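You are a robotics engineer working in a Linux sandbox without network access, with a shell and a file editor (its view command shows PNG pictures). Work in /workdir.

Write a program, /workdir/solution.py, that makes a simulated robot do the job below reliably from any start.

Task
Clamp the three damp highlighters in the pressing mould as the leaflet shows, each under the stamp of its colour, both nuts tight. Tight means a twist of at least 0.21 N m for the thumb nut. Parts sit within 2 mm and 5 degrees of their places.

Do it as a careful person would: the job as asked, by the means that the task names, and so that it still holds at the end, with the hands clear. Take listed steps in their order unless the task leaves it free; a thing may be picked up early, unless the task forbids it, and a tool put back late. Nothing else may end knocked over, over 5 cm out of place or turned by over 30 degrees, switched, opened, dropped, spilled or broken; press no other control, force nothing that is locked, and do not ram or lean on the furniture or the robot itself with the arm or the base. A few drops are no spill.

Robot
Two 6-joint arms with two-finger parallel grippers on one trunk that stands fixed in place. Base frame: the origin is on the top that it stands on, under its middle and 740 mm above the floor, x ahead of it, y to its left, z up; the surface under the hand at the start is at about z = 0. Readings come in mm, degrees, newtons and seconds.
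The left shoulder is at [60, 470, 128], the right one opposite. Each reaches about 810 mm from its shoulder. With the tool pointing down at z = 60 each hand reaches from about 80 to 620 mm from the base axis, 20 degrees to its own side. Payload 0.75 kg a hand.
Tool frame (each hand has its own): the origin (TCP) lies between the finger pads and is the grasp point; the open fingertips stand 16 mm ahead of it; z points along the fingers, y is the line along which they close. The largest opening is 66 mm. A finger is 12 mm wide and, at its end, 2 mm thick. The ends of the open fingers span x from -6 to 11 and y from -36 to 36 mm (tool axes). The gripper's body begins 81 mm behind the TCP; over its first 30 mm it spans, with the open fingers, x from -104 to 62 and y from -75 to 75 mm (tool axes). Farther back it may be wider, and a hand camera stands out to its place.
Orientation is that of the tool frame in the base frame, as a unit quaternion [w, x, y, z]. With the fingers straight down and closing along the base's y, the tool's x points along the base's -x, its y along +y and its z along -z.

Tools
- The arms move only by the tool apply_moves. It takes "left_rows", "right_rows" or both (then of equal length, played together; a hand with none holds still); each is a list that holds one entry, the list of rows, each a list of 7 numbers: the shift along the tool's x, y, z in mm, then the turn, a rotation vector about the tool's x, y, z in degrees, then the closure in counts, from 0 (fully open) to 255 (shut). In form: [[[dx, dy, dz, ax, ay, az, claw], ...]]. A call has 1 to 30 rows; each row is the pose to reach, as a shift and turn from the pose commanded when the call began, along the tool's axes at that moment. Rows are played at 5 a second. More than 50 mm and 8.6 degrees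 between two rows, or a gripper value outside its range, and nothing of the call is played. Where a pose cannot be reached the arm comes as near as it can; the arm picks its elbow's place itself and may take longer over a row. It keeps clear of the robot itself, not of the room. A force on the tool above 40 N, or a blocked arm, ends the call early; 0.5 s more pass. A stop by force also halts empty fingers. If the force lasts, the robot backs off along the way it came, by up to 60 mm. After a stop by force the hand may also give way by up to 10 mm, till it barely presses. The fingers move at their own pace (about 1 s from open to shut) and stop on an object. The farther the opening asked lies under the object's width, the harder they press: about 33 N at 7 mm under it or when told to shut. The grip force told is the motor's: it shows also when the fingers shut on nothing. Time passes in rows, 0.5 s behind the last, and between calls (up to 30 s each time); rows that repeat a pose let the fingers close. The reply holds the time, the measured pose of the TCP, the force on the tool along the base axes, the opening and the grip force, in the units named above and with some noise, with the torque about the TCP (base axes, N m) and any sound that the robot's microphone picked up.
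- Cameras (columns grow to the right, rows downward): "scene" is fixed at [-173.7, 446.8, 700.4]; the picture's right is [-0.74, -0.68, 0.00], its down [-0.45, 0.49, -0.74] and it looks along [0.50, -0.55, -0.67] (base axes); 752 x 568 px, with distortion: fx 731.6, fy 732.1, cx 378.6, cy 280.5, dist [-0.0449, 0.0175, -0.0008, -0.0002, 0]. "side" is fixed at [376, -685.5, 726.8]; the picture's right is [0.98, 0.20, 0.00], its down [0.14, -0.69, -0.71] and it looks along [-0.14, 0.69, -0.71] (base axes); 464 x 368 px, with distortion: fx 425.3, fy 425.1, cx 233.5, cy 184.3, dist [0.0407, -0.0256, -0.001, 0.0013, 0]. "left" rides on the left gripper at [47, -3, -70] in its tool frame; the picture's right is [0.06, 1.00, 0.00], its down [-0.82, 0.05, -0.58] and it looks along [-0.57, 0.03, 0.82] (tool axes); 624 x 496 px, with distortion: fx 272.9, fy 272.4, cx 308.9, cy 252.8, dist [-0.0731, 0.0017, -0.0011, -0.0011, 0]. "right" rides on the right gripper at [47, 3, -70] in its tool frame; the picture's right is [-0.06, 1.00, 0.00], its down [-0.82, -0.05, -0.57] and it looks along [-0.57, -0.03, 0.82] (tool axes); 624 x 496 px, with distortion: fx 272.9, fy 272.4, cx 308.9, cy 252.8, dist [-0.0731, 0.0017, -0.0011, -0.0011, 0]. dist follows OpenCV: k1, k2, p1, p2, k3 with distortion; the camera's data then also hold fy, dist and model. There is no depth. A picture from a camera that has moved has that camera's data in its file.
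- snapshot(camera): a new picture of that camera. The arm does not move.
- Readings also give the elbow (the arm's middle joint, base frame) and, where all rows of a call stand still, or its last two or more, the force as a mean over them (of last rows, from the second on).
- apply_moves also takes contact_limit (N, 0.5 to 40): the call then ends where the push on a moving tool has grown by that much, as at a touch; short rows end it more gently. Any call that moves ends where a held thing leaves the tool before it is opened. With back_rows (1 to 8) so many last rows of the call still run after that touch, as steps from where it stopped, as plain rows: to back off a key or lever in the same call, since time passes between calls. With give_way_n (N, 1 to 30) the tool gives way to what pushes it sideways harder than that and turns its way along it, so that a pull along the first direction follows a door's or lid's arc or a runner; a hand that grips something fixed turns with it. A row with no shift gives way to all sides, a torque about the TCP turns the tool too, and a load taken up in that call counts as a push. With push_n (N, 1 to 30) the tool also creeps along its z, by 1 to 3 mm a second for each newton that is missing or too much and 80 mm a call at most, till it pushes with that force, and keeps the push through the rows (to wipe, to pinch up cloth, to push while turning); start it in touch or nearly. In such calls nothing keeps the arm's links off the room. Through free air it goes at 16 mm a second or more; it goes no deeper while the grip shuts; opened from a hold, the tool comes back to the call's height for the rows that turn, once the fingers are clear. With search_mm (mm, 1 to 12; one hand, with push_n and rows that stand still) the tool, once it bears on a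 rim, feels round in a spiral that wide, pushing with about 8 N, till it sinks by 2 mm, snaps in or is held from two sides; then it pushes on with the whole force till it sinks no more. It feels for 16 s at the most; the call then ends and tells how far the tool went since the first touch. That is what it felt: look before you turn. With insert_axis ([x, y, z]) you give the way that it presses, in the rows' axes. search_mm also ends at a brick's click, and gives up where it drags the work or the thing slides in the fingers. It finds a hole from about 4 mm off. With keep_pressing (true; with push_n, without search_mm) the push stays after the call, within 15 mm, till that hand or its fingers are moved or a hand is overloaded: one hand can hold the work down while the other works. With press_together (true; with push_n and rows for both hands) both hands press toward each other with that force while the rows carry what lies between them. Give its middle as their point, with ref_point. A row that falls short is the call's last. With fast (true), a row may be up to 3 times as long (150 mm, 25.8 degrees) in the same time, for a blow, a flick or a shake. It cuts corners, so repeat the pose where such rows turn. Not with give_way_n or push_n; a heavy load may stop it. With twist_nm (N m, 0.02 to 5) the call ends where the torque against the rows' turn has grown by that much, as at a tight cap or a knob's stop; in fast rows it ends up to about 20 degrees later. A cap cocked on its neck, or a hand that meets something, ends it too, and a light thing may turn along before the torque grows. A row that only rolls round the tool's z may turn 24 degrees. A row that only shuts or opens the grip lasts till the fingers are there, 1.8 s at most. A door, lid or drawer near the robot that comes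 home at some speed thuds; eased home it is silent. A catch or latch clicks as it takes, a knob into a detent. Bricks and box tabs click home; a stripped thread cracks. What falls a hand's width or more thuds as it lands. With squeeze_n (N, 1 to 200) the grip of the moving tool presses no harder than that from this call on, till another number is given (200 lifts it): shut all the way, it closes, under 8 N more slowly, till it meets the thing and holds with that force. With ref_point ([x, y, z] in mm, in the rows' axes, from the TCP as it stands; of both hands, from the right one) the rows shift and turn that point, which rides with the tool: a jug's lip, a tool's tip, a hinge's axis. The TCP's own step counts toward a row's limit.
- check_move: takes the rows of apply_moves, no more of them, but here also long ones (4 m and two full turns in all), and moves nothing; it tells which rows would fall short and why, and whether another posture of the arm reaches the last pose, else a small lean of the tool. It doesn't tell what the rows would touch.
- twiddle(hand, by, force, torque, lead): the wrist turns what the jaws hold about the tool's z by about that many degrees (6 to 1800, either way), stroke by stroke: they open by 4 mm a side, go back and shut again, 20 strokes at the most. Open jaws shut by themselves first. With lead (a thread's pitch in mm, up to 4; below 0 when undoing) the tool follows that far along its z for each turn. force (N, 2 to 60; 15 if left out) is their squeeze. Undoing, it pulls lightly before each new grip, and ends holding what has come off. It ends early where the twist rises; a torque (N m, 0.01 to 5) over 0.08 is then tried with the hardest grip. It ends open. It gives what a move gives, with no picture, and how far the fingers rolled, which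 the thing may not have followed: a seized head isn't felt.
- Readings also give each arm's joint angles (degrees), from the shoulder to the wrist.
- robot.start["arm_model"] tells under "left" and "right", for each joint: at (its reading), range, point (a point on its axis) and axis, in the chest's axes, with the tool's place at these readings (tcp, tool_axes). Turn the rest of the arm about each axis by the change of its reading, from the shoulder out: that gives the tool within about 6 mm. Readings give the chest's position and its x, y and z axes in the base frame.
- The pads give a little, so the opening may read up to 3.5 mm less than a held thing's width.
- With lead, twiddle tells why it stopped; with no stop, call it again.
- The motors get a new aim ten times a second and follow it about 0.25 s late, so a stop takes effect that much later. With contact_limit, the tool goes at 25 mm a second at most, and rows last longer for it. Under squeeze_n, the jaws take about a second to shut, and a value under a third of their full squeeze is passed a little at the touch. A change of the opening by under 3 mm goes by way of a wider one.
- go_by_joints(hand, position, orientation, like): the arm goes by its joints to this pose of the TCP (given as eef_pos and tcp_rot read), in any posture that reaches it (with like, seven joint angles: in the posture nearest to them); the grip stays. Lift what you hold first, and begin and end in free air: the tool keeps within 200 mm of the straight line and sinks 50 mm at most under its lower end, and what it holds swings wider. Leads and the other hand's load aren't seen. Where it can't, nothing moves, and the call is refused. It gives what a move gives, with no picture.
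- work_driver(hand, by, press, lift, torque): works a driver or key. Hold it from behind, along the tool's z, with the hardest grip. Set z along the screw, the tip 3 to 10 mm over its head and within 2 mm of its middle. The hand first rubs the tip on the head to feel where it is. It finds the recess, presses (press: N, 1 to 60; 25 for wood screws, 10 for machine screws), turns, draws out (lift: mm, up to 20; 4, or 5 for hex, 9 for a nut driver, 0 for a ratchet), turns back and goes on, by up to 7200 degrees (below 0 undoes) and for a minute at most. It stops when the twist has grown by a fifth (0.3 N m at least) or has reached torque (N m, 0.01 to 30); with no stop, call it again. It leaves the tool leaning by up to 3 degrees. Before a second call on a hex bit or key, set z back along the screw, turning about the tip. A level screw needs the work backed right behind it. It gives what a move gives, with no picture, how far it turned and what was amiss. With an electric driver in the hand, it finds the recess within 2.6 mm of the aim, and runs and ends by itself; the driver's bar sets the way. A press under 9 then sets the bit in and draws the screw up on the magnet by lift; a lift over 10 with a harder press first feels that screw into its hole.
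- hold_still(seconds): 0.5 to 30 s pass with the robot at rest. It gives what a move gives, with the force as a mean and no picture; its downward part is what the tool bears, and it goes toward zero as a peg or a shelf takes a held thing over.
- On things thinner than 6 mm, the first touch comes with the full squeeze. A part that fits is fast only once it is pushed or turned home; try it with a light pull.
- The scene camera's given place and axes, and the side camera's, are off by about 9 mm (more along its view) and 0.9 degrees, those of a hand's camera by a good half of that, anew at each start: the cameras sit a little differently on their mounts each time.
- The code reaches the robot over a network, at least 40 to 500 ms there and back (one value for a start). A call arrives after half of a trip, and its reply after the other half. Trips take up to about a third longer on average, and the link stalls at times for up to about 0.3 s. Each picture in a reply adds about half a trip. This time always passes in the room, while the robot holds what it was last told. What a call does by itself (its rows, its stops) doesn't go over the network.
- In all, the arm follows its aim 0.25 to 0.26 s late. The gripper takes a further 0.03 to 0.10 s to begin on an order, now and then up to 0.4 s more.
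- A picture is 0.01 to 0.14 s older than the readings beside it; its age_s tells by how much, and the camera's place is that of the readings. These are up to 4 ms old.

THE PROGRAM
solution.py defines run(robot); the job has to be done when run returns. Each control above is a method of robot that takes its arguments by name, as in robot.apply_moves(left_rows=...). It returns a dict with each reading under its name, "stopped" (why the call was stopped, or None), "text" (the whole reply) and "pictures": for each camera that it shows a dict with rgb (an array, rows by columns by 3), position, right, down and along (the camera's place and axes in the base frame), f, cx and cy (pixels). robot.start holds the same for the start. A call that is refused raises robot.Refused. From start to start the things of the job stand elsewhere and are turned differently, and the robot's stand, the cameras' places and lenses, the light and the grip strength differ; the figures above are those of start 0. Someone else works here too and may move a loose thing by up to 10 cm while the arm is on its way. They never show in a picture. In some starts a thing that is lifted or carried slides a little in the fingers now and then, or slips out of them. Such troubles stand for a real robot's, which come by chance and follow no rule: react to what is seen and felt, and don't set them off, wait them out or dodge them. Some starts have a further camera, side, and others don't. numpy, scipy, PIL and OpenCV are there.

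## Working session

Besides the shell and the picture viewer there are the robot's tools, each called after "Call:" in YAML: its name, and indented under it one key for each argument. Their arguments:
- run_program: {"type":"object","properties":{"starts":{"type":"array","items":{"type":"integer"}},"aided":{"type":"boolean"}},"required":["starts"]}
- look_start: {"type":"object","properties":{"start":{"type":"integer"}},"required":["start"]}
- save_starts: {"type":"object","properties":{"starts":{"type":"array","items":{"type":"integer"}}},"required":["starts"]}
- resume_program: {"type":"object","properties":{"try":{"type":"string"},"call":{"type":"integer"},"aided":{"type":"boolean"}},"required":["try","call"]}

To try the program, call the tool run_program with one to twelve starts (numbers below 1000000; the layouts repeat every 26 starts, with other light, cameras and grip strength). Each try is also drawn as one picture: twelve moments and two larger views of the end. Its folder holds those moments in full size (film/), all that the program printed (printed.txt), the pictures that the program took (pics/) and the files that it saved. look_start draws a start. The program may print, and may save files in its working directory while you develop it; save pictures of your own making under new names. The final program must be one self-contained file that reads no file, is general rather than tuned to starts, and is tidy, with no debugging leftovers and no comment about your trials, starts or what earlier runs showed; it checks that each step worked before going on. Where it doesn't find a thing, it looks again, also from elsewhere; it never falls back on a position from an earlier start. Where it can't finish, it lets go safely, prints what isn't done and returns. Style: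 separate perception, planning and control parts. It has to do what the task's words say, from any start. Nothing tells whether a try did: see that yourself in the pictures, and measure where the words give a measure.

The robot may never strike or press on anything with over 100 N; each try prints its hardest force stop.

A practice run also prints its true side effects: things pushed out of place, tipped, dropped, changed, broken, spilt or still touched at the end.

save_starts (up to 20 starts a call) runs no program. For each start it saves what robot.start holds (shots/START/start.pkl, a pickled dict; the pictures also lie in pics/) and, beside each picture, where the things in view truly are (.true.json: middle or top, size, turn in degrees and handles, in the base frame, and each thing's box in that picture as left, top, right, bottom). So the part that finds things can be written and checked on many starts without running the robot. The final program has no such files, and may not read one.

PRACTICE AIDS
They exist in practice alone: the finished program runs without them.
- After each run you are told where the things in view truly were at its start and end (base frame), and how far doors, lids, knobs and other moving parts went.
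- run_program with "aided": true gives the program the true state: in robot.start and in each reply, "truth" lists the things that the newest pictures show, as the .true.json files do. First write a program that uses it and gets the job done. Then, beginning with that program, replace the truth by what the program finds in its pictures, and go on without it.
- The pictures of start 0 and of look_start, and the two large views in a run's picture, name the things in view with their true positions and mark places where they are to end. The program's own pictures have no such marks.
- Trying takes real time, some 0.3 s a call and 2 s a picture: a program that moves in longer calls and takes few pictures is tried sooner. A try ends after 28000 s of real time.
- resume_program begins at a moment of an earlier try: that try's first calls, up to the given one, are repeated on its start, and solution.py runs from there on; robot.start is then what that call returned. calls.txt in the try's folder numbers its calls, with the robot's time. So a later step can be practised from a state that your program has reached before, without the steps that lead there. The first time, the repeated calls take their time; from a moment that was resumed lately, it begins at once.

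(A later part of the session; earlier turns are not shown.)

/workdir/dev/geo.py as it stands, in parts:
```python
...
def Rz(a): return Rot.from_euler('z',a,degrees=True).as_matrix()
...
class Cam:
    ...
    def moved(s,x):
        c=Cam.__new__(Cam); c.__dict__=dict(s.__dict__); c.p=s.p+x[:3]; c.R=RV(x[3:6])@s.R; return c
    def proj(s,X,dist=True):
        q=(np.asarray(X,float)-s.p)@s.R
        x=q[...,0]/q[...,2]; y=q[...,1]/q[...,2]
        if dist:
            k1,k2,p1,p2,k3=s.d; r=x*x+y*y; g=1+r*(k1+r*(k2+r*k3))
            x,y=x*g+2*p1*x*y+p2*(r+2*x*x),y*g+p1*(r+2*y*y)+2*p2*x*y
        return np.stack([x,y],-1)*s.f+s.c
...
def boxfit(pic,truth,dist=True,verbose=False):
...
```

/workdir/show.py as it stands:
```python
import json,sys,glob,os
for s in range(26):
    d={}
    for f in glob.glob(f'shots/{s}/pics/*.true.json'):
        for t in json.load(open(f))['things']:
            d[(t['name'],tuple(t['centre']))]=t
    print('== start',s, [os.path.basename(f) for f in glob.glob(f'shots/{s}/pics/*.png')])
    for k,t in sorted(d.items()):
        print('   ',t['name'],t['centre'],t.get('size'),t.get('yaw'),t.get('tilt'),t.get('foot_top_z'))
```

```bash
cd /workdir && cat dev/base.py dev/e4.py dev/geo.py dev/model0.py dev/ba0.py mont.py
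```

```text
import numpy as np, pickle, time
from scipy.spatial.transform import Rotation as Rot
from PIL import Image

def qrot(q): return Rot.from_quat([q[1],q[2],q[3],q[0]]).as_matrix()
DOWN=np.diag([-1.,1.,-1.])
def Rz(a): return Rot.from_euler('z',a,degrees=True).as_matrix()
def Ry(a): return Rot.from_euler('y',a,degrees=True).as_matrix()
def Rx(a): return Rot.from_euler('x',a,degrees=True).as_matrix()
def rv(R): return Rot.from_matrix(R).as_rotvec(degrees=True)
np.set_printoptions(suppress=True,precision=2,linewidth=200)
class Arm:
    def __init__(s,robot,name):
        s.r=robot; s.n=name; s.last=robot.start
        s.p=np.array(robot.start[name+'_eef_pos'],float); s.R=qrot(robot.start[name+'_tcp_rot']); s.claw=0
    def pos(s): return np.array(s.last[s.n+'_eef_pos'],float)
    def rot(s): return qrot(s.last[s.n+'_tcp_rot'])
    def show(s,tag=''):
        print(tag,s.n,'cmd',s.p.round(1),'err',(s.pos()-s.p).round(1),'rot',rv(s.rot()@s.R.T).round(2),'F',s.last[s.n+'_contact_force'],'M',s.last[s.n+'_moment'],'w',s.last[s.n+'_gripper_width'],'stop',s.last['stopped'],'t',s.last['time_s'], s.last['text'].split('time_s')[0], s.last['text'].split('chest axes')[1].split('\n',1)[1:])
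    def path(s,pts,Rs=None,claw=None,**kw):
        claw=s.claw if claw is None else claw
        Rs=[s.R]*len(pts) if Rs is None else Rs
        rows=[[*(s.R.T@(np.array(p)-s.p)),*rv(s.R.T@R),claw] for p,R in zip(pts,Rs)]
        s.last=s.r.apply_moves(**{s.n+'_rows':[[list(map(float,r)) for r in rows]]},**kw)
        s.p=np.array(pts[-1],float); s.R=Rs[-1]; s.claw=claw
    def go(s,p=None,R=None,claw=None,step=30,astep=8,hold=0,quiet=False,**kw):
        p=s.p if p is None else np.array(p,float); R=s.R if R is None else R
        claw=s.claw if claw is None else claw
        while True:
            d=s.R.T@(p-s.p); r_=rv(s.R.T@R)
            n=int(max(1,np.ceil(np.linalg.norm(d)/step),np.ceil(np.linalg.norm(r_)/astep)))
            m=min(n,30-hold)
            rows=[[*(d*k/n),*(r_*k/n),claw] for k in range(1,m+1)]
            rows+= [rows[-1]]*hold
            s.last=s.r.apply_moves(**{s.n+'_rows':[[list(map(float,r)) for r in rows]]},**kw)
            s.p=s.p+s.R@(d*m/n); s.R=s.R@Rot.from_rotvec(r_*m/n,degrees=True).as_matrix(); s.claw=claw
            if m==n or s.last['stopped']: break
        if not quiet: s.show()
        return s.last
    def snap(s,tag,cam=None):
        cam=cam or s.n
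        r=s.r.snapshot(camera=cam)
        Image.fromarray(r['pictures'][cam]['rgb']).save(f'{tag}.png')
        pickle.dump(dict(pic=r['pictures'][cam],read={k:v for k,v in s.last.items() if k not in('pictures','truth')},truth=r.get('truth'),hand=s.n),open(f'{tag}.pkl','wb'))
        return r
import pickle
def run(robot):
    DOWN=np.diag([-1.,1,-1])
    tr=robot.start['truth']; M=np.array([t for t in tr if t['name']=='mould base'][0]['centre']); M[2]=0
    log=[]; T={h:quaternion_pose(robot.start[h+'_eef_pos'],robot.start[h+'_tcp_rot']) for h in('left','right')}; last={}
    def P(p,yaw,lean=0): return pose(p,rotation((0,0,yaw))@rotation((0,lean,0))@DOWN)
    def go(goals,claw):
        n=max(int(max(np.linalg.norm(difference(g,T[h])[:3])/40,np.linalg.norm(difference(g,T[h])[3:])/8))+1 for h,g in goals.items())
        kw={}
        for h,g in goals.items():
            d=difference(g,T[h]); rows=[]
            for k in list(range(1,n+1))+[n]:
                D=inverse(T[h])@nudged(T[h],d*k/n); rows.append([*map(float,D[:3,3]),*map(float,rotation_vector(D[:3,:3])),claw])
            kw[h+'_rows']=[rows]; T[h]=g
        r=robot.apply_moves(**kw); last['r']=r
        for h,g in goals.items():
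            e=np.linalg.norm(np.array(r[h+'_eef_pos'])-g[:3,3])
            if e>25: print('short',h,g[:3,3],r[h+'_eef_pos']); T[h]=quaternion_pose(r[h+'_eef_pos'],r[h+'_tcp_rot'])
    def snap(h,tag):
        r=robot.snapshot(camera=h); log.append(dict(tag=tag,hand=h,pic=r['pictures'][h],read={k:v for k,v in last['r'].items() if k not in('pictures','truth')}))
    go({'right':P((330,-250,250),0),'left':P((330,170,250),0)},255); snap('right','far'); snap('left','far')
    go({'right':P((170,-250,250),0),'left':P((170,170,250),0)},255); snap('right','near'); snap('left','near')
    go({'left':P((230,300,230),0)},0)
    for d,yaw,lean in [((-20,-40,150),0,0),((-10,-70,150),90,-12),((20,-50,150),170,0)]:
        go({'right':P(M+d,yaw,lean)},0); snap('right','mould')
    go({'right':P(M+(-20,-100,170),70)},0)
    small=sorted([t for t in tr if 'stamp' in t['name']],key=lambda t:-t['tilt'])[:1]+sorted([t for t in tr if 'nut' in t['name']],key=lambda t:-t['tilt'])[:1]
    for t in small:
        c=np.array(t['centre'])
        if c[1]>0: continue
        go({'right':P((c[0],c[1],160),90 if c[0]<200 or c[0]>400 else 50)},0); go({'right':P((c[0],c[1],c[2]+65),90 if c[0]<200 or c[0]>400 else 50)},0); snap('right',t['name']); go({'right':P((c[0],c[1],160),70)},0)
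    go({'right':P((230,-300,230),50)},0)
    for d,yaw,lean in [((-20,90,150),0,0),((-10,90,150),-90,-12),((10,100,150),-170,0)]:
        go({'left':P(M+d,yaw,lean)},0); snap('left','mould')
    pickle.dump(dict(start=robot.start,log=log),open('survey.pkl','wb'))
import numpy as np, pickle, cv2, glob, json
from scipy.spatial.transform import Rotation as Rot
from scipy.optimize import least_squares
from scipy import ndimage as ndi
np.set_printoptions(suppress=True,precision=2,linewidth=200)
def qrot(q): return Rot.from_quat([q[1],q[2],q[3],q[0]]).as_matrix()
def Rz(a): return Rot.from_euler('z',a,degrees=True).as_matrix()
def rv(R): return Rot.from_matrix(R).as_rotvec(degrees=True)
def RV(v): return Rot.from_rotvec(v,degrees=True).as_matrix()
def ortho(M):
    u,_,v=np.linalg.svd(M); return u@v
class Cam:
    def __init__(s,pic):
        s.pic=pic; s.p=np.array(pic['position'],float); s.R=ortho(np.array([pic['right'],pic['down'],pic['along']],float).T)
        s.f=np.array([pic['f'],pic.get('fy',pic['f'])]); s.c=np.array([pic['cx'],pic['cy']]); s.d=np.array(pic.get('dist',[0]*5),float)
    def moved(s,x):
        c=Cam.__new__(Cam); c.__dict__=dict(s.__dict__); c.p=s.p+x[:3]; c.R=RV(x[3:6])@s.R; return c
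    def proj(s,X,dist=True):
        q=(np.asarray(X,float)-s.p)@s.R
        x=q[...,0]/q[...,2]; y=q[...,1]/q[...,2]
        if dist:
            k1,k2,p1,p2,k3=s.d; r=x*x+y*y; g=1+r*(k1+r*(k2+r*k3))
            x,y=x*g+2*p1*x*y+p2*(r+2*x*x),y*g+p1*(r+2*y*y)+2*p2*x*y
        return np.stack([x,y],-1)*s.f+s.c
    def ray(s,u):
        t=(np.asarray(u,float)-s.c)/s.f; x=t[...,0].copy(); y=t[...,1].copy(); k1,k2,p1,p2,k3=s.d
        for _ in range(25):
            r=x*x+y*y; g=1+r*(k1+r*(k2+r*k3))
            x,y=(t[...,0]-2*p1*x*y-p2*(r+2*x*x))/g,(t[...,1]-p1*(r+2*y*y)-2*p2*x*y)/g
        return np.stack([x,y,np.ones_like(x)],-1)@s.R.T
    def hit(s,u,z):
        d=s.ray(u); return s.p+d*((z-s.p[2])/d[...,2])[...,None]
def boxfit(pic,truth,dist=True,verbose=False):
    cam=Cam(pic); H,W=pic['rgb'].shape[:2]
    C=[];B=[]
    for t in truth:
        if 'size' not in t or t.get('tilt',0) or 'box' not in t: continue
        b=t['box']
        if isinstance(b,dict): b=list(b.values())[0]
        s=np.array(t['size'])/2; c=np.array(t['centre']); c[2]=np.mean(t['foot_top_z'])
        P=np.array([[a,b_,c_] for a in(-1,1) for b_ in(-1,1) for c_ in(-1,1)])*s@Rz(t['yaw']).T+c
        q=(P-cam.p)@cam.R
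        if q[:,2].min()<20 or np.abs(q[:,:2]/q[:,2:]).max()>1.4 or 'leaflet' in t['name']: continue
        C.append(P);B.append(b)
    C=np.array(C);B=np.array(B,float)
    def res(x):
        u=cam.moved(x).proj(C,dist); return np.r_[(np.c_[u.min(1),u.max(1)]-B).ravel(),x*0.01]
    r=least_squares(res,np.zeros(6),loss='soft_l1')
    if verbose: print(r.fun[:-6].reshape(-1,4))
    return r.x,np.median(np.abs(r.fun[:-6])),len(C)
from geo import *
def circle(c,r,n=48):
    a=np.linspace(0,2*np.pi,n,endpoint=False); u=np.c_[np.cos(a),np.sin(a),0*a]
    return np.array(c)+r*u, np.c_[-u[:,1],u[:,0],0*a]
def line(a,b,n=None,m=0):
    a=np.array(a,float);b=np.array(b,float); L=np.linalg.norm(b-a); t=(b-a)/L
    return a+np.linspace(m,L-m,n)[:,None]*t, np.tile(t,(n,1))
def rect(c,hx,hy,nx,ny,m=2):
    x,y,z=c; P=[[x-hx,y-hy,z],[x+hx,y-hy,z],[x+hx,y+hy,z],[x-hx,y+hy,z]]
    L=[line(P[i],P[(i+1)%4],[nx,ny][i%2],m) for i in range(4)]
    return np.vstack([l[0] for l in L]),np.vstack([l[1] for l in L])
G0=dict(bz=22,bhx=42,bhy=105,pr=23.5,ps=52,px=0,lx=-34,lhx=6,lhy=21,ls=52,ss=85,gr=23.5,gs=52,gsr=5.5,gss=85,br=5,bs=85,panr=21,ghx=28,ghy=99,barx=13,bary=99,sx=0,sr=4,kx=140,ky=280)
def world(g):
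    M={}
    M['base']=rect([295,-10,g['bz']],g['bhx'],g['bhy'],16,40,4)
    for k in(-1,0,1):
        M[f'pocket{k}']=circle([295+g['px'],-10+k*g['ps'],g['bz']],g['pr'])
        M[f'label{k}']=rect([295+g['lx'],-10+k*g['ls'],g['bz']],g['lhx'],g['lhy'],4,12)
        M[f'gh{k}']=circle([400,-10+k*g['gs'],20],g['gr'])
        M[f'pan{k}']=circle([300+80*k,168,23],g['panr'])
    for k in(-1,1):
        M[f'gs{k}']=circle([400,-10+k*g['gss'],20],g['gsr'],16)
        M[f'bs{k}']=circle([195,-10+k*g['bs'],18],g['br'],16)
    M['plate']=rect([400,-10,20],g['ghx'],g['ghy'],12,40,4)
    M['bar']=rect([195,-10,18],g['barx'],g['bary'],6,40,4)
    M['board']=rect([300,-10,8],g['kx'],g['ky'],30,60,15)
    return M
def draw(cam,M,sc=2,extra=None):
    im=cv2.resize(cam.pic['rgb'],None,fx=sc,fy=sc,interpolation=cv2.INTER_CUBIC)
    for k,(P,T) in M.items():
        q=(P-cam.p)@cam.R; ok=(q[:,2]>10)&(np.hypot(q[:,0],q[:,1])<1.9*q[:,2])
        for u in cam.proj(P[ok]): cv2.circle(im,tuple(np.round(((u+.5)*sc-.5)*16).astype(int)),16,(0,255,0),-1,cv2.LINE_AA,4)
    return im
if __name__=='__main__':
    from PIL import Image
    ims=[]
    for n in ['v00','v02','v26','v27']:
        d=pickle.load(open(f'../runs/004_start0/{n}.pkl','rb')); ims.append(draw(Cam(d['pic']),world(G0),1.5))
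    Image.fromarray(np.vstack([np.hstack(ims[:2]),np.hstack(ims[2:])])).save('../pics/t1.png')
from model0 import *
from PIL import Image
import scipy.sparse as sp
def chans(rgb):
    f=rgb.astype(np.float32); s=f.sum(2)+30
    lum=f.mean(2)/100
    warm=(f[...,0]-f[...,2]*0.5-f[...,1]*0.5)/100
    yel=(f[...,0]-f[...,2])/100
    ridge=ndi.gaussian_filter(lum,0.7)
    dark=ndi.binary_dilation(ndi.binary_opening(ndi.gaussian_filter(f.mean(2),1)<36,iterations=2),iterations=3)
    return dict(lum=lum,warm=warm*1.5,yel=yel,blue=-yel,ridge=ridge,dark=dark)
def kind(k):
    if k.startswith('pan') or k.startswith('label'): return 'warm',1
    if k.startswith('pocket'): return 'ridge',0
    if k[:2] in('gh','gs'): return 'lum',-1
    if k=='plate': return 'lum',1
    if k=='bar': return 'blue',1
    if k[:2]=='bs': return 'blue',-1
    if k=='board': return 'yel',-1
    if k=='base': return 'lum',0
def search(cam,ch,M,rng):
    out={}
    for k,(P,T) in M.items():
        c,pol=kind(k)
        q=(P-cam.p)@cam.R; ok=(q[:,2]>10)&(np.hypot(q[:,0],q[:,1])<1.8*q[:,2])
        inw=np.cross([0,0,1],T)
        if k[:2] in('gh','gs','bs'): ok&=((cam.p-P)*inw).sum(1)<0.1*(cam.p[2]-P[:,2])
        if k in('plate','bar','base','board'): ok&=((cam.p-P)*inw).sum(1)>0
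        idx=np.where(ok)[0]
        if not len(idx): continue
        u=cam.proj(P[idx]); t=cam.proj(P[idx]+T[idx]*.1)-u; t/=np.linalg.norm(t,axis=1)[:,None]
        n=np.c_[-t[:,1],t[:,0]]; n*=np.sign(((cam.proj(P[idx]+inw[idx]*.1)-u)*n).sum(1))[:,None]
        s=np.arange(-rng-2,rng+2.01,.25)
        prof=0
        for o in(-1,0,1):
            U=u[:,None]+s[None,:,None]*n[:,None]+o*t[:,None]
            prof=prof+ndi.map_coordinates(ch[c],[U[...,1],U[...,0]],order=1,mode='nearest')/3
        g=ndi.gaussian_filter1d(prof,3,axis=1,order=1)*4 if c!='ridge' else np.abs(ndi.gaussian_filter1d(prof,4,axis=1,order=2))*16*2
        g=g*pol if pol else np.abs(g)
        g2=(g*np.exp(-.5*(s/rng/0.8)**2))[:,8:-8]; j=g2.argmax(1)+8; r=np.arange(len(j))
        for _ in range(4): j=np.clip(j+(g[r,j+1]>g[r,j]).astype(int)-(g[r,j-1]>g[r,j]),2,len(s)-3)
        a,b,c_=g[r,j-1],g[r,j],g[r,j+1]; off=s[j]+.25*np.clip(.5*(a-c_)/(a-2*b+c_-1e-9),-1,1)
        m=u+off[:,None]*n
        good=(b>0.02)&(m[:,0]>3)&(m[:,0]<620)&(m[:,1]>3)&(m[:,1]<492)&(np.abs(off)<rng)
        good&=~ch['dark'][np.clip(m[:,1].astype(int),0,495),np.clip(m[:,0].astype(int),0,623)]
        good&=~ch['dark'][np.clip(u[:,1].astype(int),0,495),np.clip(u[:,0].astype(int),0,623)]
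        out[k]=(idx[good],m[good],n[good])
    return out
def resid(cam,M,obs): return np.concatenate([((cam.proj(M[k][0][i])-m)*n).sum(1) for k,(i,m,n) in obs.items()])
def fit(cam,ch,M,x,rngs):
    for rng in rngs:
        obs=search(cam.moved(x),ch,M,rng)
        x=least_squares(lambda x:np.r_[resid(cam.moved(x),M,obs),x[:3]/20,x[3:]/10],x,loss='cauchy',f_scale=rng/5).x
    return x,obs
if __name__=='__main__':
    names=['v00','v01','v02','v03','v04','v05','v07','v08','v09','v10','v11','v12','v13','v14','v21','v22','v23','v26','v27','v28','v30','v31','f0','f1','f2','g0','g1','h0','h1','h2','h3','h4','h5']
    D=[pickle.load(open(f'../runs/004_start0/{n}.pkl','rb')) for n in names]
    cams=[Cam(d['pic']) for d in D]; chs=[chans(d['pic']['rgb']) for d in D]
    g=dict(G0); g.update(bz=23,gr=22.5,ps=53,gs=53,ls=53,gss=88,bs=88); X=np.zeros((len(D),6))
    keys=[k for k in g if k not in('ss','sx','sr','kx','ky','ghx','ghy')]
    for it,rngs in enumerate([[20,15,10,6],[8,5,3],[4,2],[2],[2]]):
        M=world(g); O=[]
        for i in range(len(D)):
            X[i],o=fit(cams[i],chs[i],M,X[i],rngs); O.append(o)
        for _ in range(3):
            M=world(g); Mg=[world({**g,k:g[k]+1e-3}) for k in keys]; H=np.eye(len(keys))*1e-3; b=np.zeros(len(keys)); back=[]
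            for i in range(len(D)):
                c=cams[i].moved(X[i]); r=resid(c,M,O[i]); w=1/(1+(r/(rngs[-1]/5))**2)
                Jg=np.array([(resid(c,m,O[i])-r)/1e-3 for m in Mg]).T
                Jx=np.array([(resid(cams[i].moved(X[i]+1e-3*e),M,O[i])-r)/1e-3 for e in np.eye(6)]).T
                A=np.linalg.inv(Jx.T@(w[:,None]*Jx)+1e-3*np.eye(6)); B=Jx.T@(w[:,None]*Jg); bx=Jx.T@(w*r)
                H+=Jg.T@(w[:,None]*Jg)-B.T@A@B; b+=Jg.T@(w*r)-B.T@A@bx; back.append((A,B,bx))
            dg=-np.linalg.solve(H,b)
            for k,v in zip(keys,dg): g[k]+=v
            for i,(A,B,bx) in enumerate(back): X[i]-=A@(bx+B@dg)
        print({k:round(float(g[k]),2) for k in keys})
    M=world(g)
    for i,n in enumerate(names):
        r=resid(cams[i].moved(X[i]),M,O[i]); print(n,X[i],len(r),np.median(np.abs(r)).round(2),np.array(D[i]['read'][D[i]['hand']+'_joint angles']))
    pickle.dump((g,names,X),open('ba0.pkl','wb'))
    ims=[draw(cams[i].moved(X[i]),M,1.5) for i in (0,5,8,11)]
    Image.fromarray(np.vstack([np.hstack(ims[:2]),np.hstack(ims[2:])])).save('../pics/t1.png')
import sys
from PIL import Image, ImageDraw
out=sys.argv[1]; cols=int(sys.argv[2]); sc=float(sys.argv[3]); fs=sys.argv[4:]
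ims=[Image.open(f).convert('RGB') for f in fs]
w=int(max(i.size[0] for i in ims)*sc); h=int(max(i.size[1] for i in ims)*sc)
W=Image.new('RGB',(cols*w,((len(ims)+cols-1)//cols)*h))
for j,i in enumerate(ims):
    i=i.resize((int(i.size[0]*sc),int(i.size[1]*sc)),Image.BICUBIC); ImageDraw.Draw(i).text((3,3),fs[j].split('/')[-1],fill=(255,255,0))
    W.paste(i,((j%cols)*w,(j//cols)*h))
W.save(out)
```

View /workdir/start0/pics/000_scene.png

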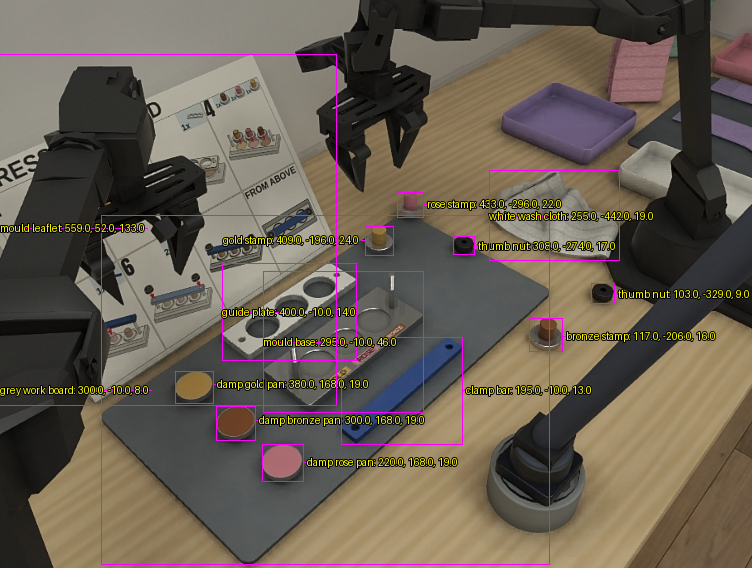

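```bash
cd /workdir && python3 show.py | head -30; ls runs runs/007_start1/pics; python3 mont.py pics/t1.png 3 0.9 runs/007_start1/pics/*.png
```

```text
== start 0 ['000_scene.png', '000_left.png', '000_right.png', '000_side.png']
    bronze stamp [117.0, -206.0, 16.0] [42.0, 42.0, 32.0] 38.0 0 [0.0, 32.0]
    clamp bar [195.0, -10.0, 13.0] [198.0, 26.0, 10.0] -90.0 0 [8.0, 18.0]
    damp bronze pan [300.0, 168.0, 19.0] [44.0, 44.0, 8.0] 90.0 0 [15.0, 23.0]
    damp gold pan [380.0, 168.0, 19.0] [44.0, 44.0, 8.0] 90.0 0 [15.0, 23.0]
    damp rose pan [220.0, 168.0, 19.0] [44.0, 44.0, 8.0] 90.0 0 [15.0, 23.0]
    gold stamp [409.0, -196.0, 24.0] [42.0, 42.0, 32.0] -56.0 0 [8.0, 40.0]
    grey work board [300.0, -10.0, 8.0] [560.0, 280.0, 15.0] -90.0 0 [0.0, 15.0]
    guide plate [400.0, -10.0, 14.0] [198.0, 56.0, 12.0] -90.0 0 [8.0, 20.0]
    mould base [295.0, -10.0, 46.0] [210.0, 84.0, 76.0] -90.0 0 [8.0, 84.0]
    mould leaflet [559.0, 52.0, 133.0] [420.0, 193.0, 265.0] -89.0 0 [0.0, 265.0]
    rose stamp [433.0, -296.0, 22.0] [42.0, 42.0, 32.0] 137.0 20 [-1.0, 45.0]
    thumb nut [103.0, -329.0, 9.0] [30.0, 30.0, 17.0] -165.0 0 [0.0, 17.0]
    thumb nut [308.0, -274.0, 17.0] [30.0, 30.0, 17.0] 81.0 0 [8.0, 25.0]
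    white wash cloth [255.0, -442.0, 19.0] None None None None
== start 1 ['000_scene.png', '000_left.png', '000_right.png', '000_side.png']
    bronze stamp [477.0, -304.0, 21.0] [42.0, 42.0, 32.0] -150.0 15 [-2.0, 43.0]
    clamp bar [139.0, 60.0, 5.0] [198.0, 26.0, 10.0] 82.0 0 [0.0, 10.0]
    damp bronze pan [350.0, 168.0, 19.0] [44.0, 44.0, 8.0] 90.0 0 [15.0, 23.0]
    damp gold pan [430.0, 168.0, 19.0] [44.0, 44.0, 8.0] 90.0 0 [15.0, 23.0]
    damp rose pan [270.0, 168.0, 19.0] [44.0, 44.0, 8.0] 90.0 0 [15.0, 23.0]
    gold stamp [250.0, 71.0, 24.0] [42.0, 42.0, 32.0] 71.0 0 [8.0, 40.0]
    grey work board [350.0, -10.0, 8.0] [560.0, 280.0, 15.0] -90.0 0 [0.0, 15.0]
    guide plate [472.0, -97.0, 14.0] [198.0, 56.0, 12.0] 88.0 0 [8.0, 20.0]
    mould base [345.0, -10.0, 46.0] [210.0, 84.0, 76.0] -90.0 0 [8.0, 84.0]
    mould leaflet [615.0, -10.0, 133.0] [420.0, 193.0, 265.0] -90.0 0 [0.0, 265.0]
    rose stamp [337.0, -330.0, 16.0] [42.0, 42.0, 32.0] -73.0 0 [0.0, 32.0]
    thumb nut [200.0, -195.0, 10.0] [30.0, 30.0, 17.0] -120.0 10 [-2.0, 22.0]
    thumb nut [267.0, -169.0, 17.0] [30.0, 30.0, 17.0] 70.0 0 [8.0, 25.0]
    white wash cloth [305.0, -442.0, 19.0] None None None None
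runs:
003_start0
004_start0
005_start0
005_start3
006_start3
007_start1
007_start13
007_start15
007_start2
007_start21
007_start23
007_start24
007_start6

runs/007_start1/pics:
000_left.json
000_left.png
000_right.json
000_right.png
000_scene.json
000_scene.png
000_side.json
000_side.png
002_right.json
002_right.png
003_left.json
003_left.png
005_right.json
005_right.png
006_left.json
006_left.png
010_right.json
010_right.png
013_right.json
013_right.png
015_right.json
015_right.png
020_right.json
020_right.png
025_right.json
025_right.png
030_left.json
030_left.png
033_left.json
033_left.png
035_left.json
035_left.pngTraceback (most recent call last):
  File "/workdir/show.py", line 9, in <module>
    print('   ',t['name'],t['centre'],t.get('size'),t.get('yaw'),t.get('tilt'),t.get('foot_top_z'))
    ~~~~~^^^^^^^^^^^^^^^^^^^^^^^^^^^^^^^^^^^^^^^^^^^^^^^^^^^^^^^^^^^^^^^^^^^^^^^^^^^^^^^^^^^^^^^^^^
BrokenPipeError: [Errno 32] Broken pipe
```

View /workdir/pics/t1.png

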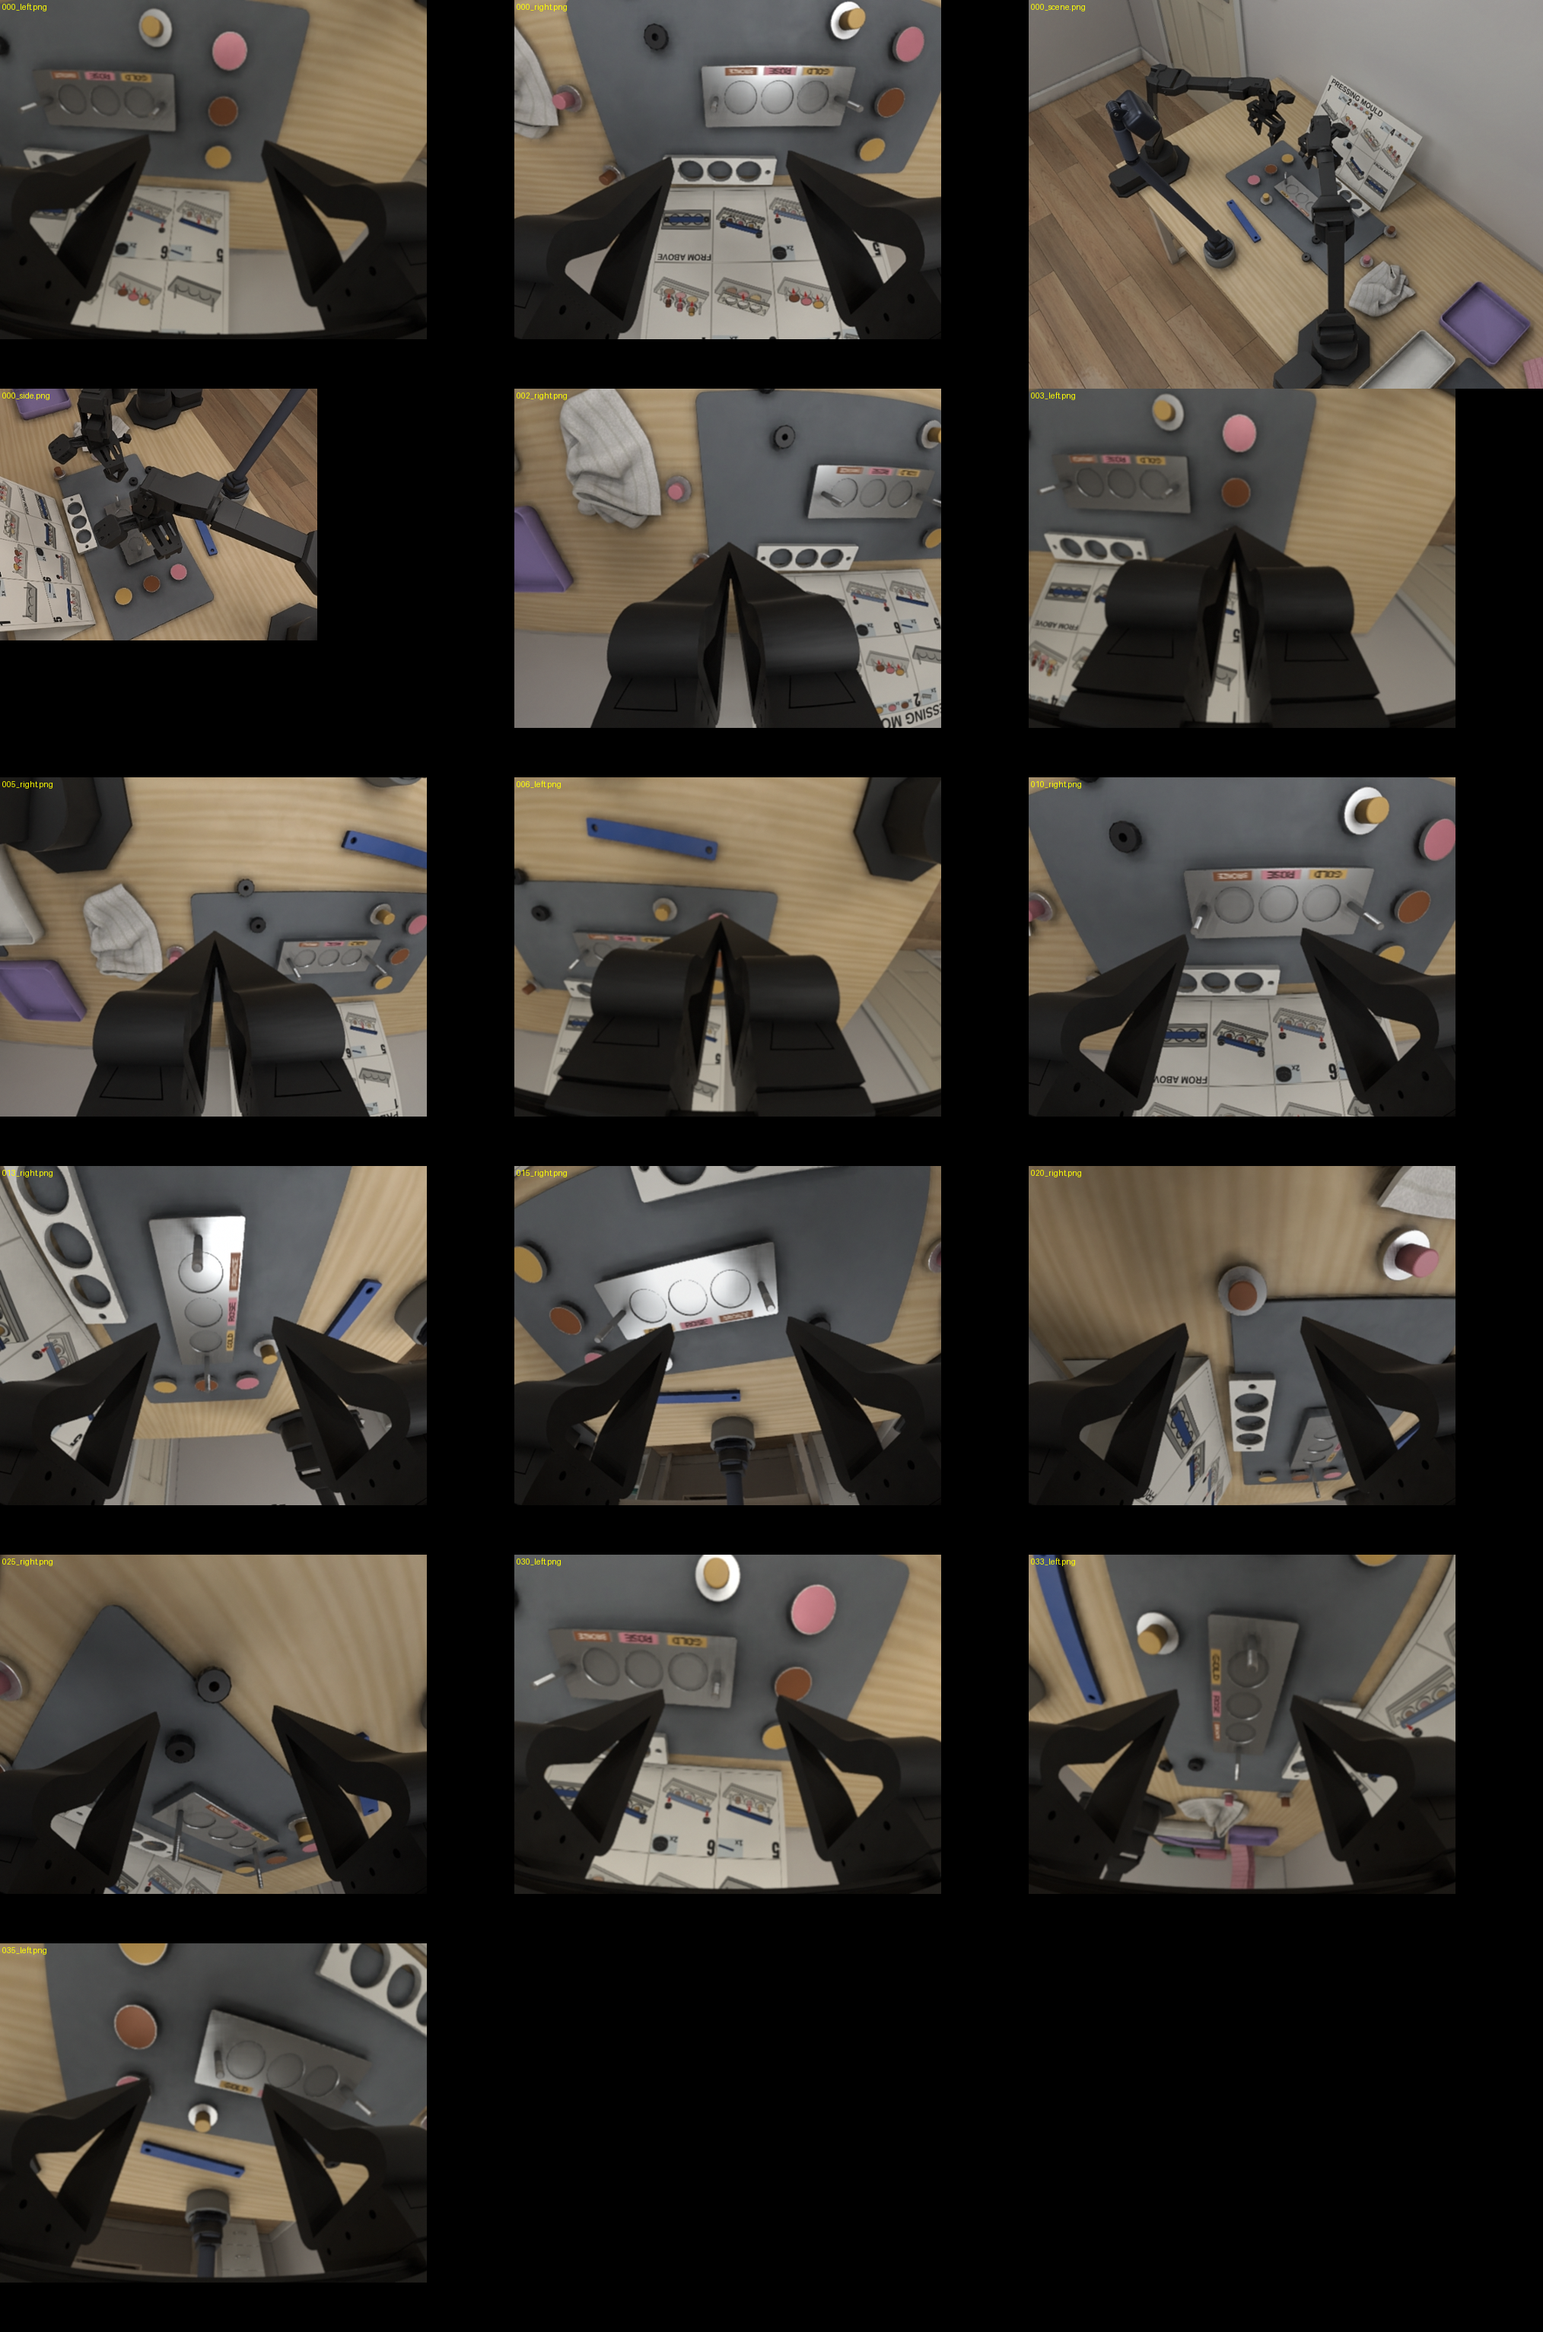

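```bash
cd /workdir/dev && cat > col0.py <<'EOF'
from geo import *
from PIL import Image
import collections
rows=[]
def samp(pic,cam,P):
    q=(P-cam.p)@cam.R
    if q[:,2].min()<10: return None
    u=cam.proj(P); H,W=pic['rgb'].shape[:2]
    ok=(u[:,0]>2)&(u[:,0]<W-3)&(u[:,1]>2)&(u[:,1]<215)&(np.hypot(q[:,0],q[:,1])<1.7*q[:,2])
    if ok.mean()<0.2 or ok.sum()<3: return None
    u=u[ok].round().astype(int); return np.median(pic['rgb'][u[:,1],u[:,0]],0)
rng=np.random.default_rng(0)
def disc(c,r): 
    a=rng.uniform(0,6.28,40); s=r*np.sqrt(rng.uniform(0,1,40)); return np.c_[c[0]+s*np.cos(a),c[1]+s*np.sin(a),0*a+c[2]]
out=collections.defaultdict(list)
for S in range(26):
    st=pickle.load(open(f'../shots/{S}/start.pkl','rb'))
    allt={}
    for f in glob.glob(f'../shots/{S}/pics/*.true.json'):
        d=json.load(open(f)); d=d if isinstance(d,list) else d.get('things',d)
        for t in d: allt[t['name']+str(t['centre'])]=t
    for h in('left','right'):
        pic=st['pictures'][h]; d=json.load(open(f'../shots/{S}/pics/000_{h}.true.json')); d=d if isinstance(d,list) else d.get('things',d)
        try: x,e,n=boxfit(pic,d)
        except Exception as ex: print(S,h,'fail'); continue
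        cam=Cam(pic).moved(x); r={}
        for t in allt.values():
            c=np.array(t['centre'],float); n_=t['name']
            if 'foot_top_z' not in t or t.get('tilt'): continue
            c[2]=t['foot_top_z'][1]
            if 'board' in n_:
                g=np.array([[a,b,8] for a in np.linspace(-130,130,20) for b in np.linspace(-270,270,40)])+[c[0],c[1],0]; r['board']=samp(pic,cam,g)
                g=np.array([[a,b,0] for a in np.linspace(-180,180,30) for b in np.linspace(-330,330,60) if abs(a)>150 or abs(b)>290])+[c[0],c[1],0]
                u=cam.proj(g); ok=(u[:,0]>2)&(u[:,0]<620)&(u[:,1]>2)&(u[:,1]<215)&(((g-cam.p)@cam.R)[:,2]>100); r['wood']=samp(pic,cam,g[ok]) if ok.sum()>5 else None
            elif 'pan' in n_: r['pan_'+n_.split()[1]]=samp(pic,cam,disc(c,15))
            elif 'stamp' in n_: r['st_'+n_.split()[0]]=samp(pic,cam,disc(c,5))
            elif 'nut' in n_: r['nut']=samp(pic,cam,disc(c,11))
            elif 'bar' in n_: r['bar']=samp(pic,cam,disc(c,9))
            elif 'plate' in n_: r['plate']=samp(pic,cam,np.array([[a,b,0] for a in(-72,-26,26,72) for b in(-21,-20,20,21)])@Rz(t['yaw']).T+c)
        b=r['board']
        if b is None: continue
        out['board'].append(b)
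        for k,v in r.items():
            if v is not None and k!='board': out[k].append(v/b)
for k,v in out.items():
    v=np.array(v); print(k,len(v))
    L=np.log(v); ch=np.c_[np.exp(L.mean(1)),L[:,0]-L[:,1],L[:,1]-L[:,2]]
    print('   rgb',np.median(v,0),' lum,rg,gb pct0/10/50/90/100\n',np.percentile(ch,[0,10,50,90,100],axis=0).T)
EOF
python3 col0.py
python3 - <<'EOF'
import pickle,numpy as np,cv2
from PIL import Image
ims=[]
for S in (1,6,13):
    d=pickle.load(open(f'/workdir/runs/007_start{S}/survey.pkl','rb'))
    for i in (2,4):
        ims.append(cv2.resize((255*(d['log'][i]['pic']['rgb'][170:370,170:470]/255.)**0.6).astype(np.uint8),None,fx=2.6,fy=2.6,interpolation=cv2.INTER_CUBIC))
print({k:v for k,v in d['log'][0]['pic'].items() if k!='rgb'})
Image.fromarray(np.vstack([np.hstack(ims[i:i+2]) for i in (0,2,4)])).save('/workdir/pics/t1.png')
EOF
```

```text
board 52
   rgb [81.  83.  84.5]  lum,rg,gb pct0/10/50/90/100
 [[ 45.66  70.73  83.27 102.5  107.93]
 [ -0.11  -0.06  -0.01   0.02   0.06]
 [ -0.09  -0.05   0.     0.04   0.06]]
pan_gold 46
   rgb [1.82 1.4  0.76]  lum,rg,gb pct0/10/50/90/100
 [[0.51 1.16 1.25 1.33 1.5 ]
 [0.14 0.23 0.26 0.28 0.29]
 [0.14 0.6  0.62 0.65 0.7 ]]
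pan_bronze 50
   rgb [1.29 0.76 0.47]  lum,rg,gb pct0/10/50/90/100
 [[0.64 0.7  0.78 0.91 1.16]
 [0.44 0.47 0.51 0.55 0.56]
 [0.28 0.41 0.47 0.51 0.53]]
plate 41
   rgb [2.29 2.24 2.12]  lum,rg,gb pct0/10/50/90/100
 [[0.34 2.05 2.22 2.37 2.47]
 [0.   0.01 0.03 0.06 0.12]
 [0.03 0.03 0.05 0.07 0.17]]
wood 52
   rgb [1.85 1.59 1.2 ]  lum,rg,gb pct0/10/50/90/100
 [[ 1.03  1.29  1.52  1.64  1.78]
 [-0.05  0.12  0.16  0.18  0.19]
 [-0.35  0.24  0.28  0.3   0.33]]
st_gold 17
   rgb [1.9  1.48 0.81]  lum,rg,gb pct0/10/50/90/100
 [[0.72 0.85 1.32 1.62 1.71]
 [0.19 0.21 0.25 0.28 0.31]
 [0.43 0.54 0.59 0.62 0.64]]
nut 22
   rgb [0.43 0.41 0.4 ]  lum,rg,gb pct0/10/50/90/100
 [[ 0.24  0.35  0.41  0.66  0.92]
 [-0.06  0.    0.04  0.07  0.07]
 [-0.1  -0.01  0.02  0.05  0.06]]
pan_rose 36
   rgb [2.33 1.49 1.62]  lum,rg,gb pct0/10/50/90/100
 [[ 0.74  1.47  1.77  2.29  2.4 ]
 [ 0.05  0.35  0.44  0.51  0.51]
 [-0.1  -0.08 -0.07 -0.06  0.02]]
st_rose 16
   rgb [1.9  1.17 1.24]  lum,rg,gb pct0/10/50/90/100
 [[ 0.87  1.    1.4   1.59  1.7 ]
 [ 0.19  0.45  0.48  0.5   0.51]
 [-0.09 -0.07 -0.05 -0.03  0.03]]
st_bronze 11
   rgb [1.18 0.74 0.53]  lum,rg,gb pct0/10/50/90/100
 [[0.48 0.55 0.77 0.95 0.96]
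 [0.01 0.44 0.47 0.52 0.58]
 [0.02 0.3  0.37 0.42 0.52]]
bar 15
   rgb [0.92 1.07 1.62]  lum,rg,gb pct0/10/50/90/100
 [[ 0.81  0.98  1.16  1.28  1.34]
 [-0.36 -0.34 -0.17 -0.12 -0.05]
 [-0.52 -0.5  -0.39 -0.32 -0.06]]
{'position': array([ 283.5, -243.6,  317.8]), 'right': array([ 0.0625,  0.9979, -0.0104]), 'down': array([ 0.8269, -0.046 ,  0.5606]), 'along': array([ 0.559 , -0.0436, -0.828 ]), 'f': 272.9, 'cx': 308.9, 'cy': 252.8, 'fy': 272.4, 'dist': array([-0.0731,  0.0017, -0.0011, -0.0011,  0.    ]), 'model': 'radial', 'age_s': 0.044}
```

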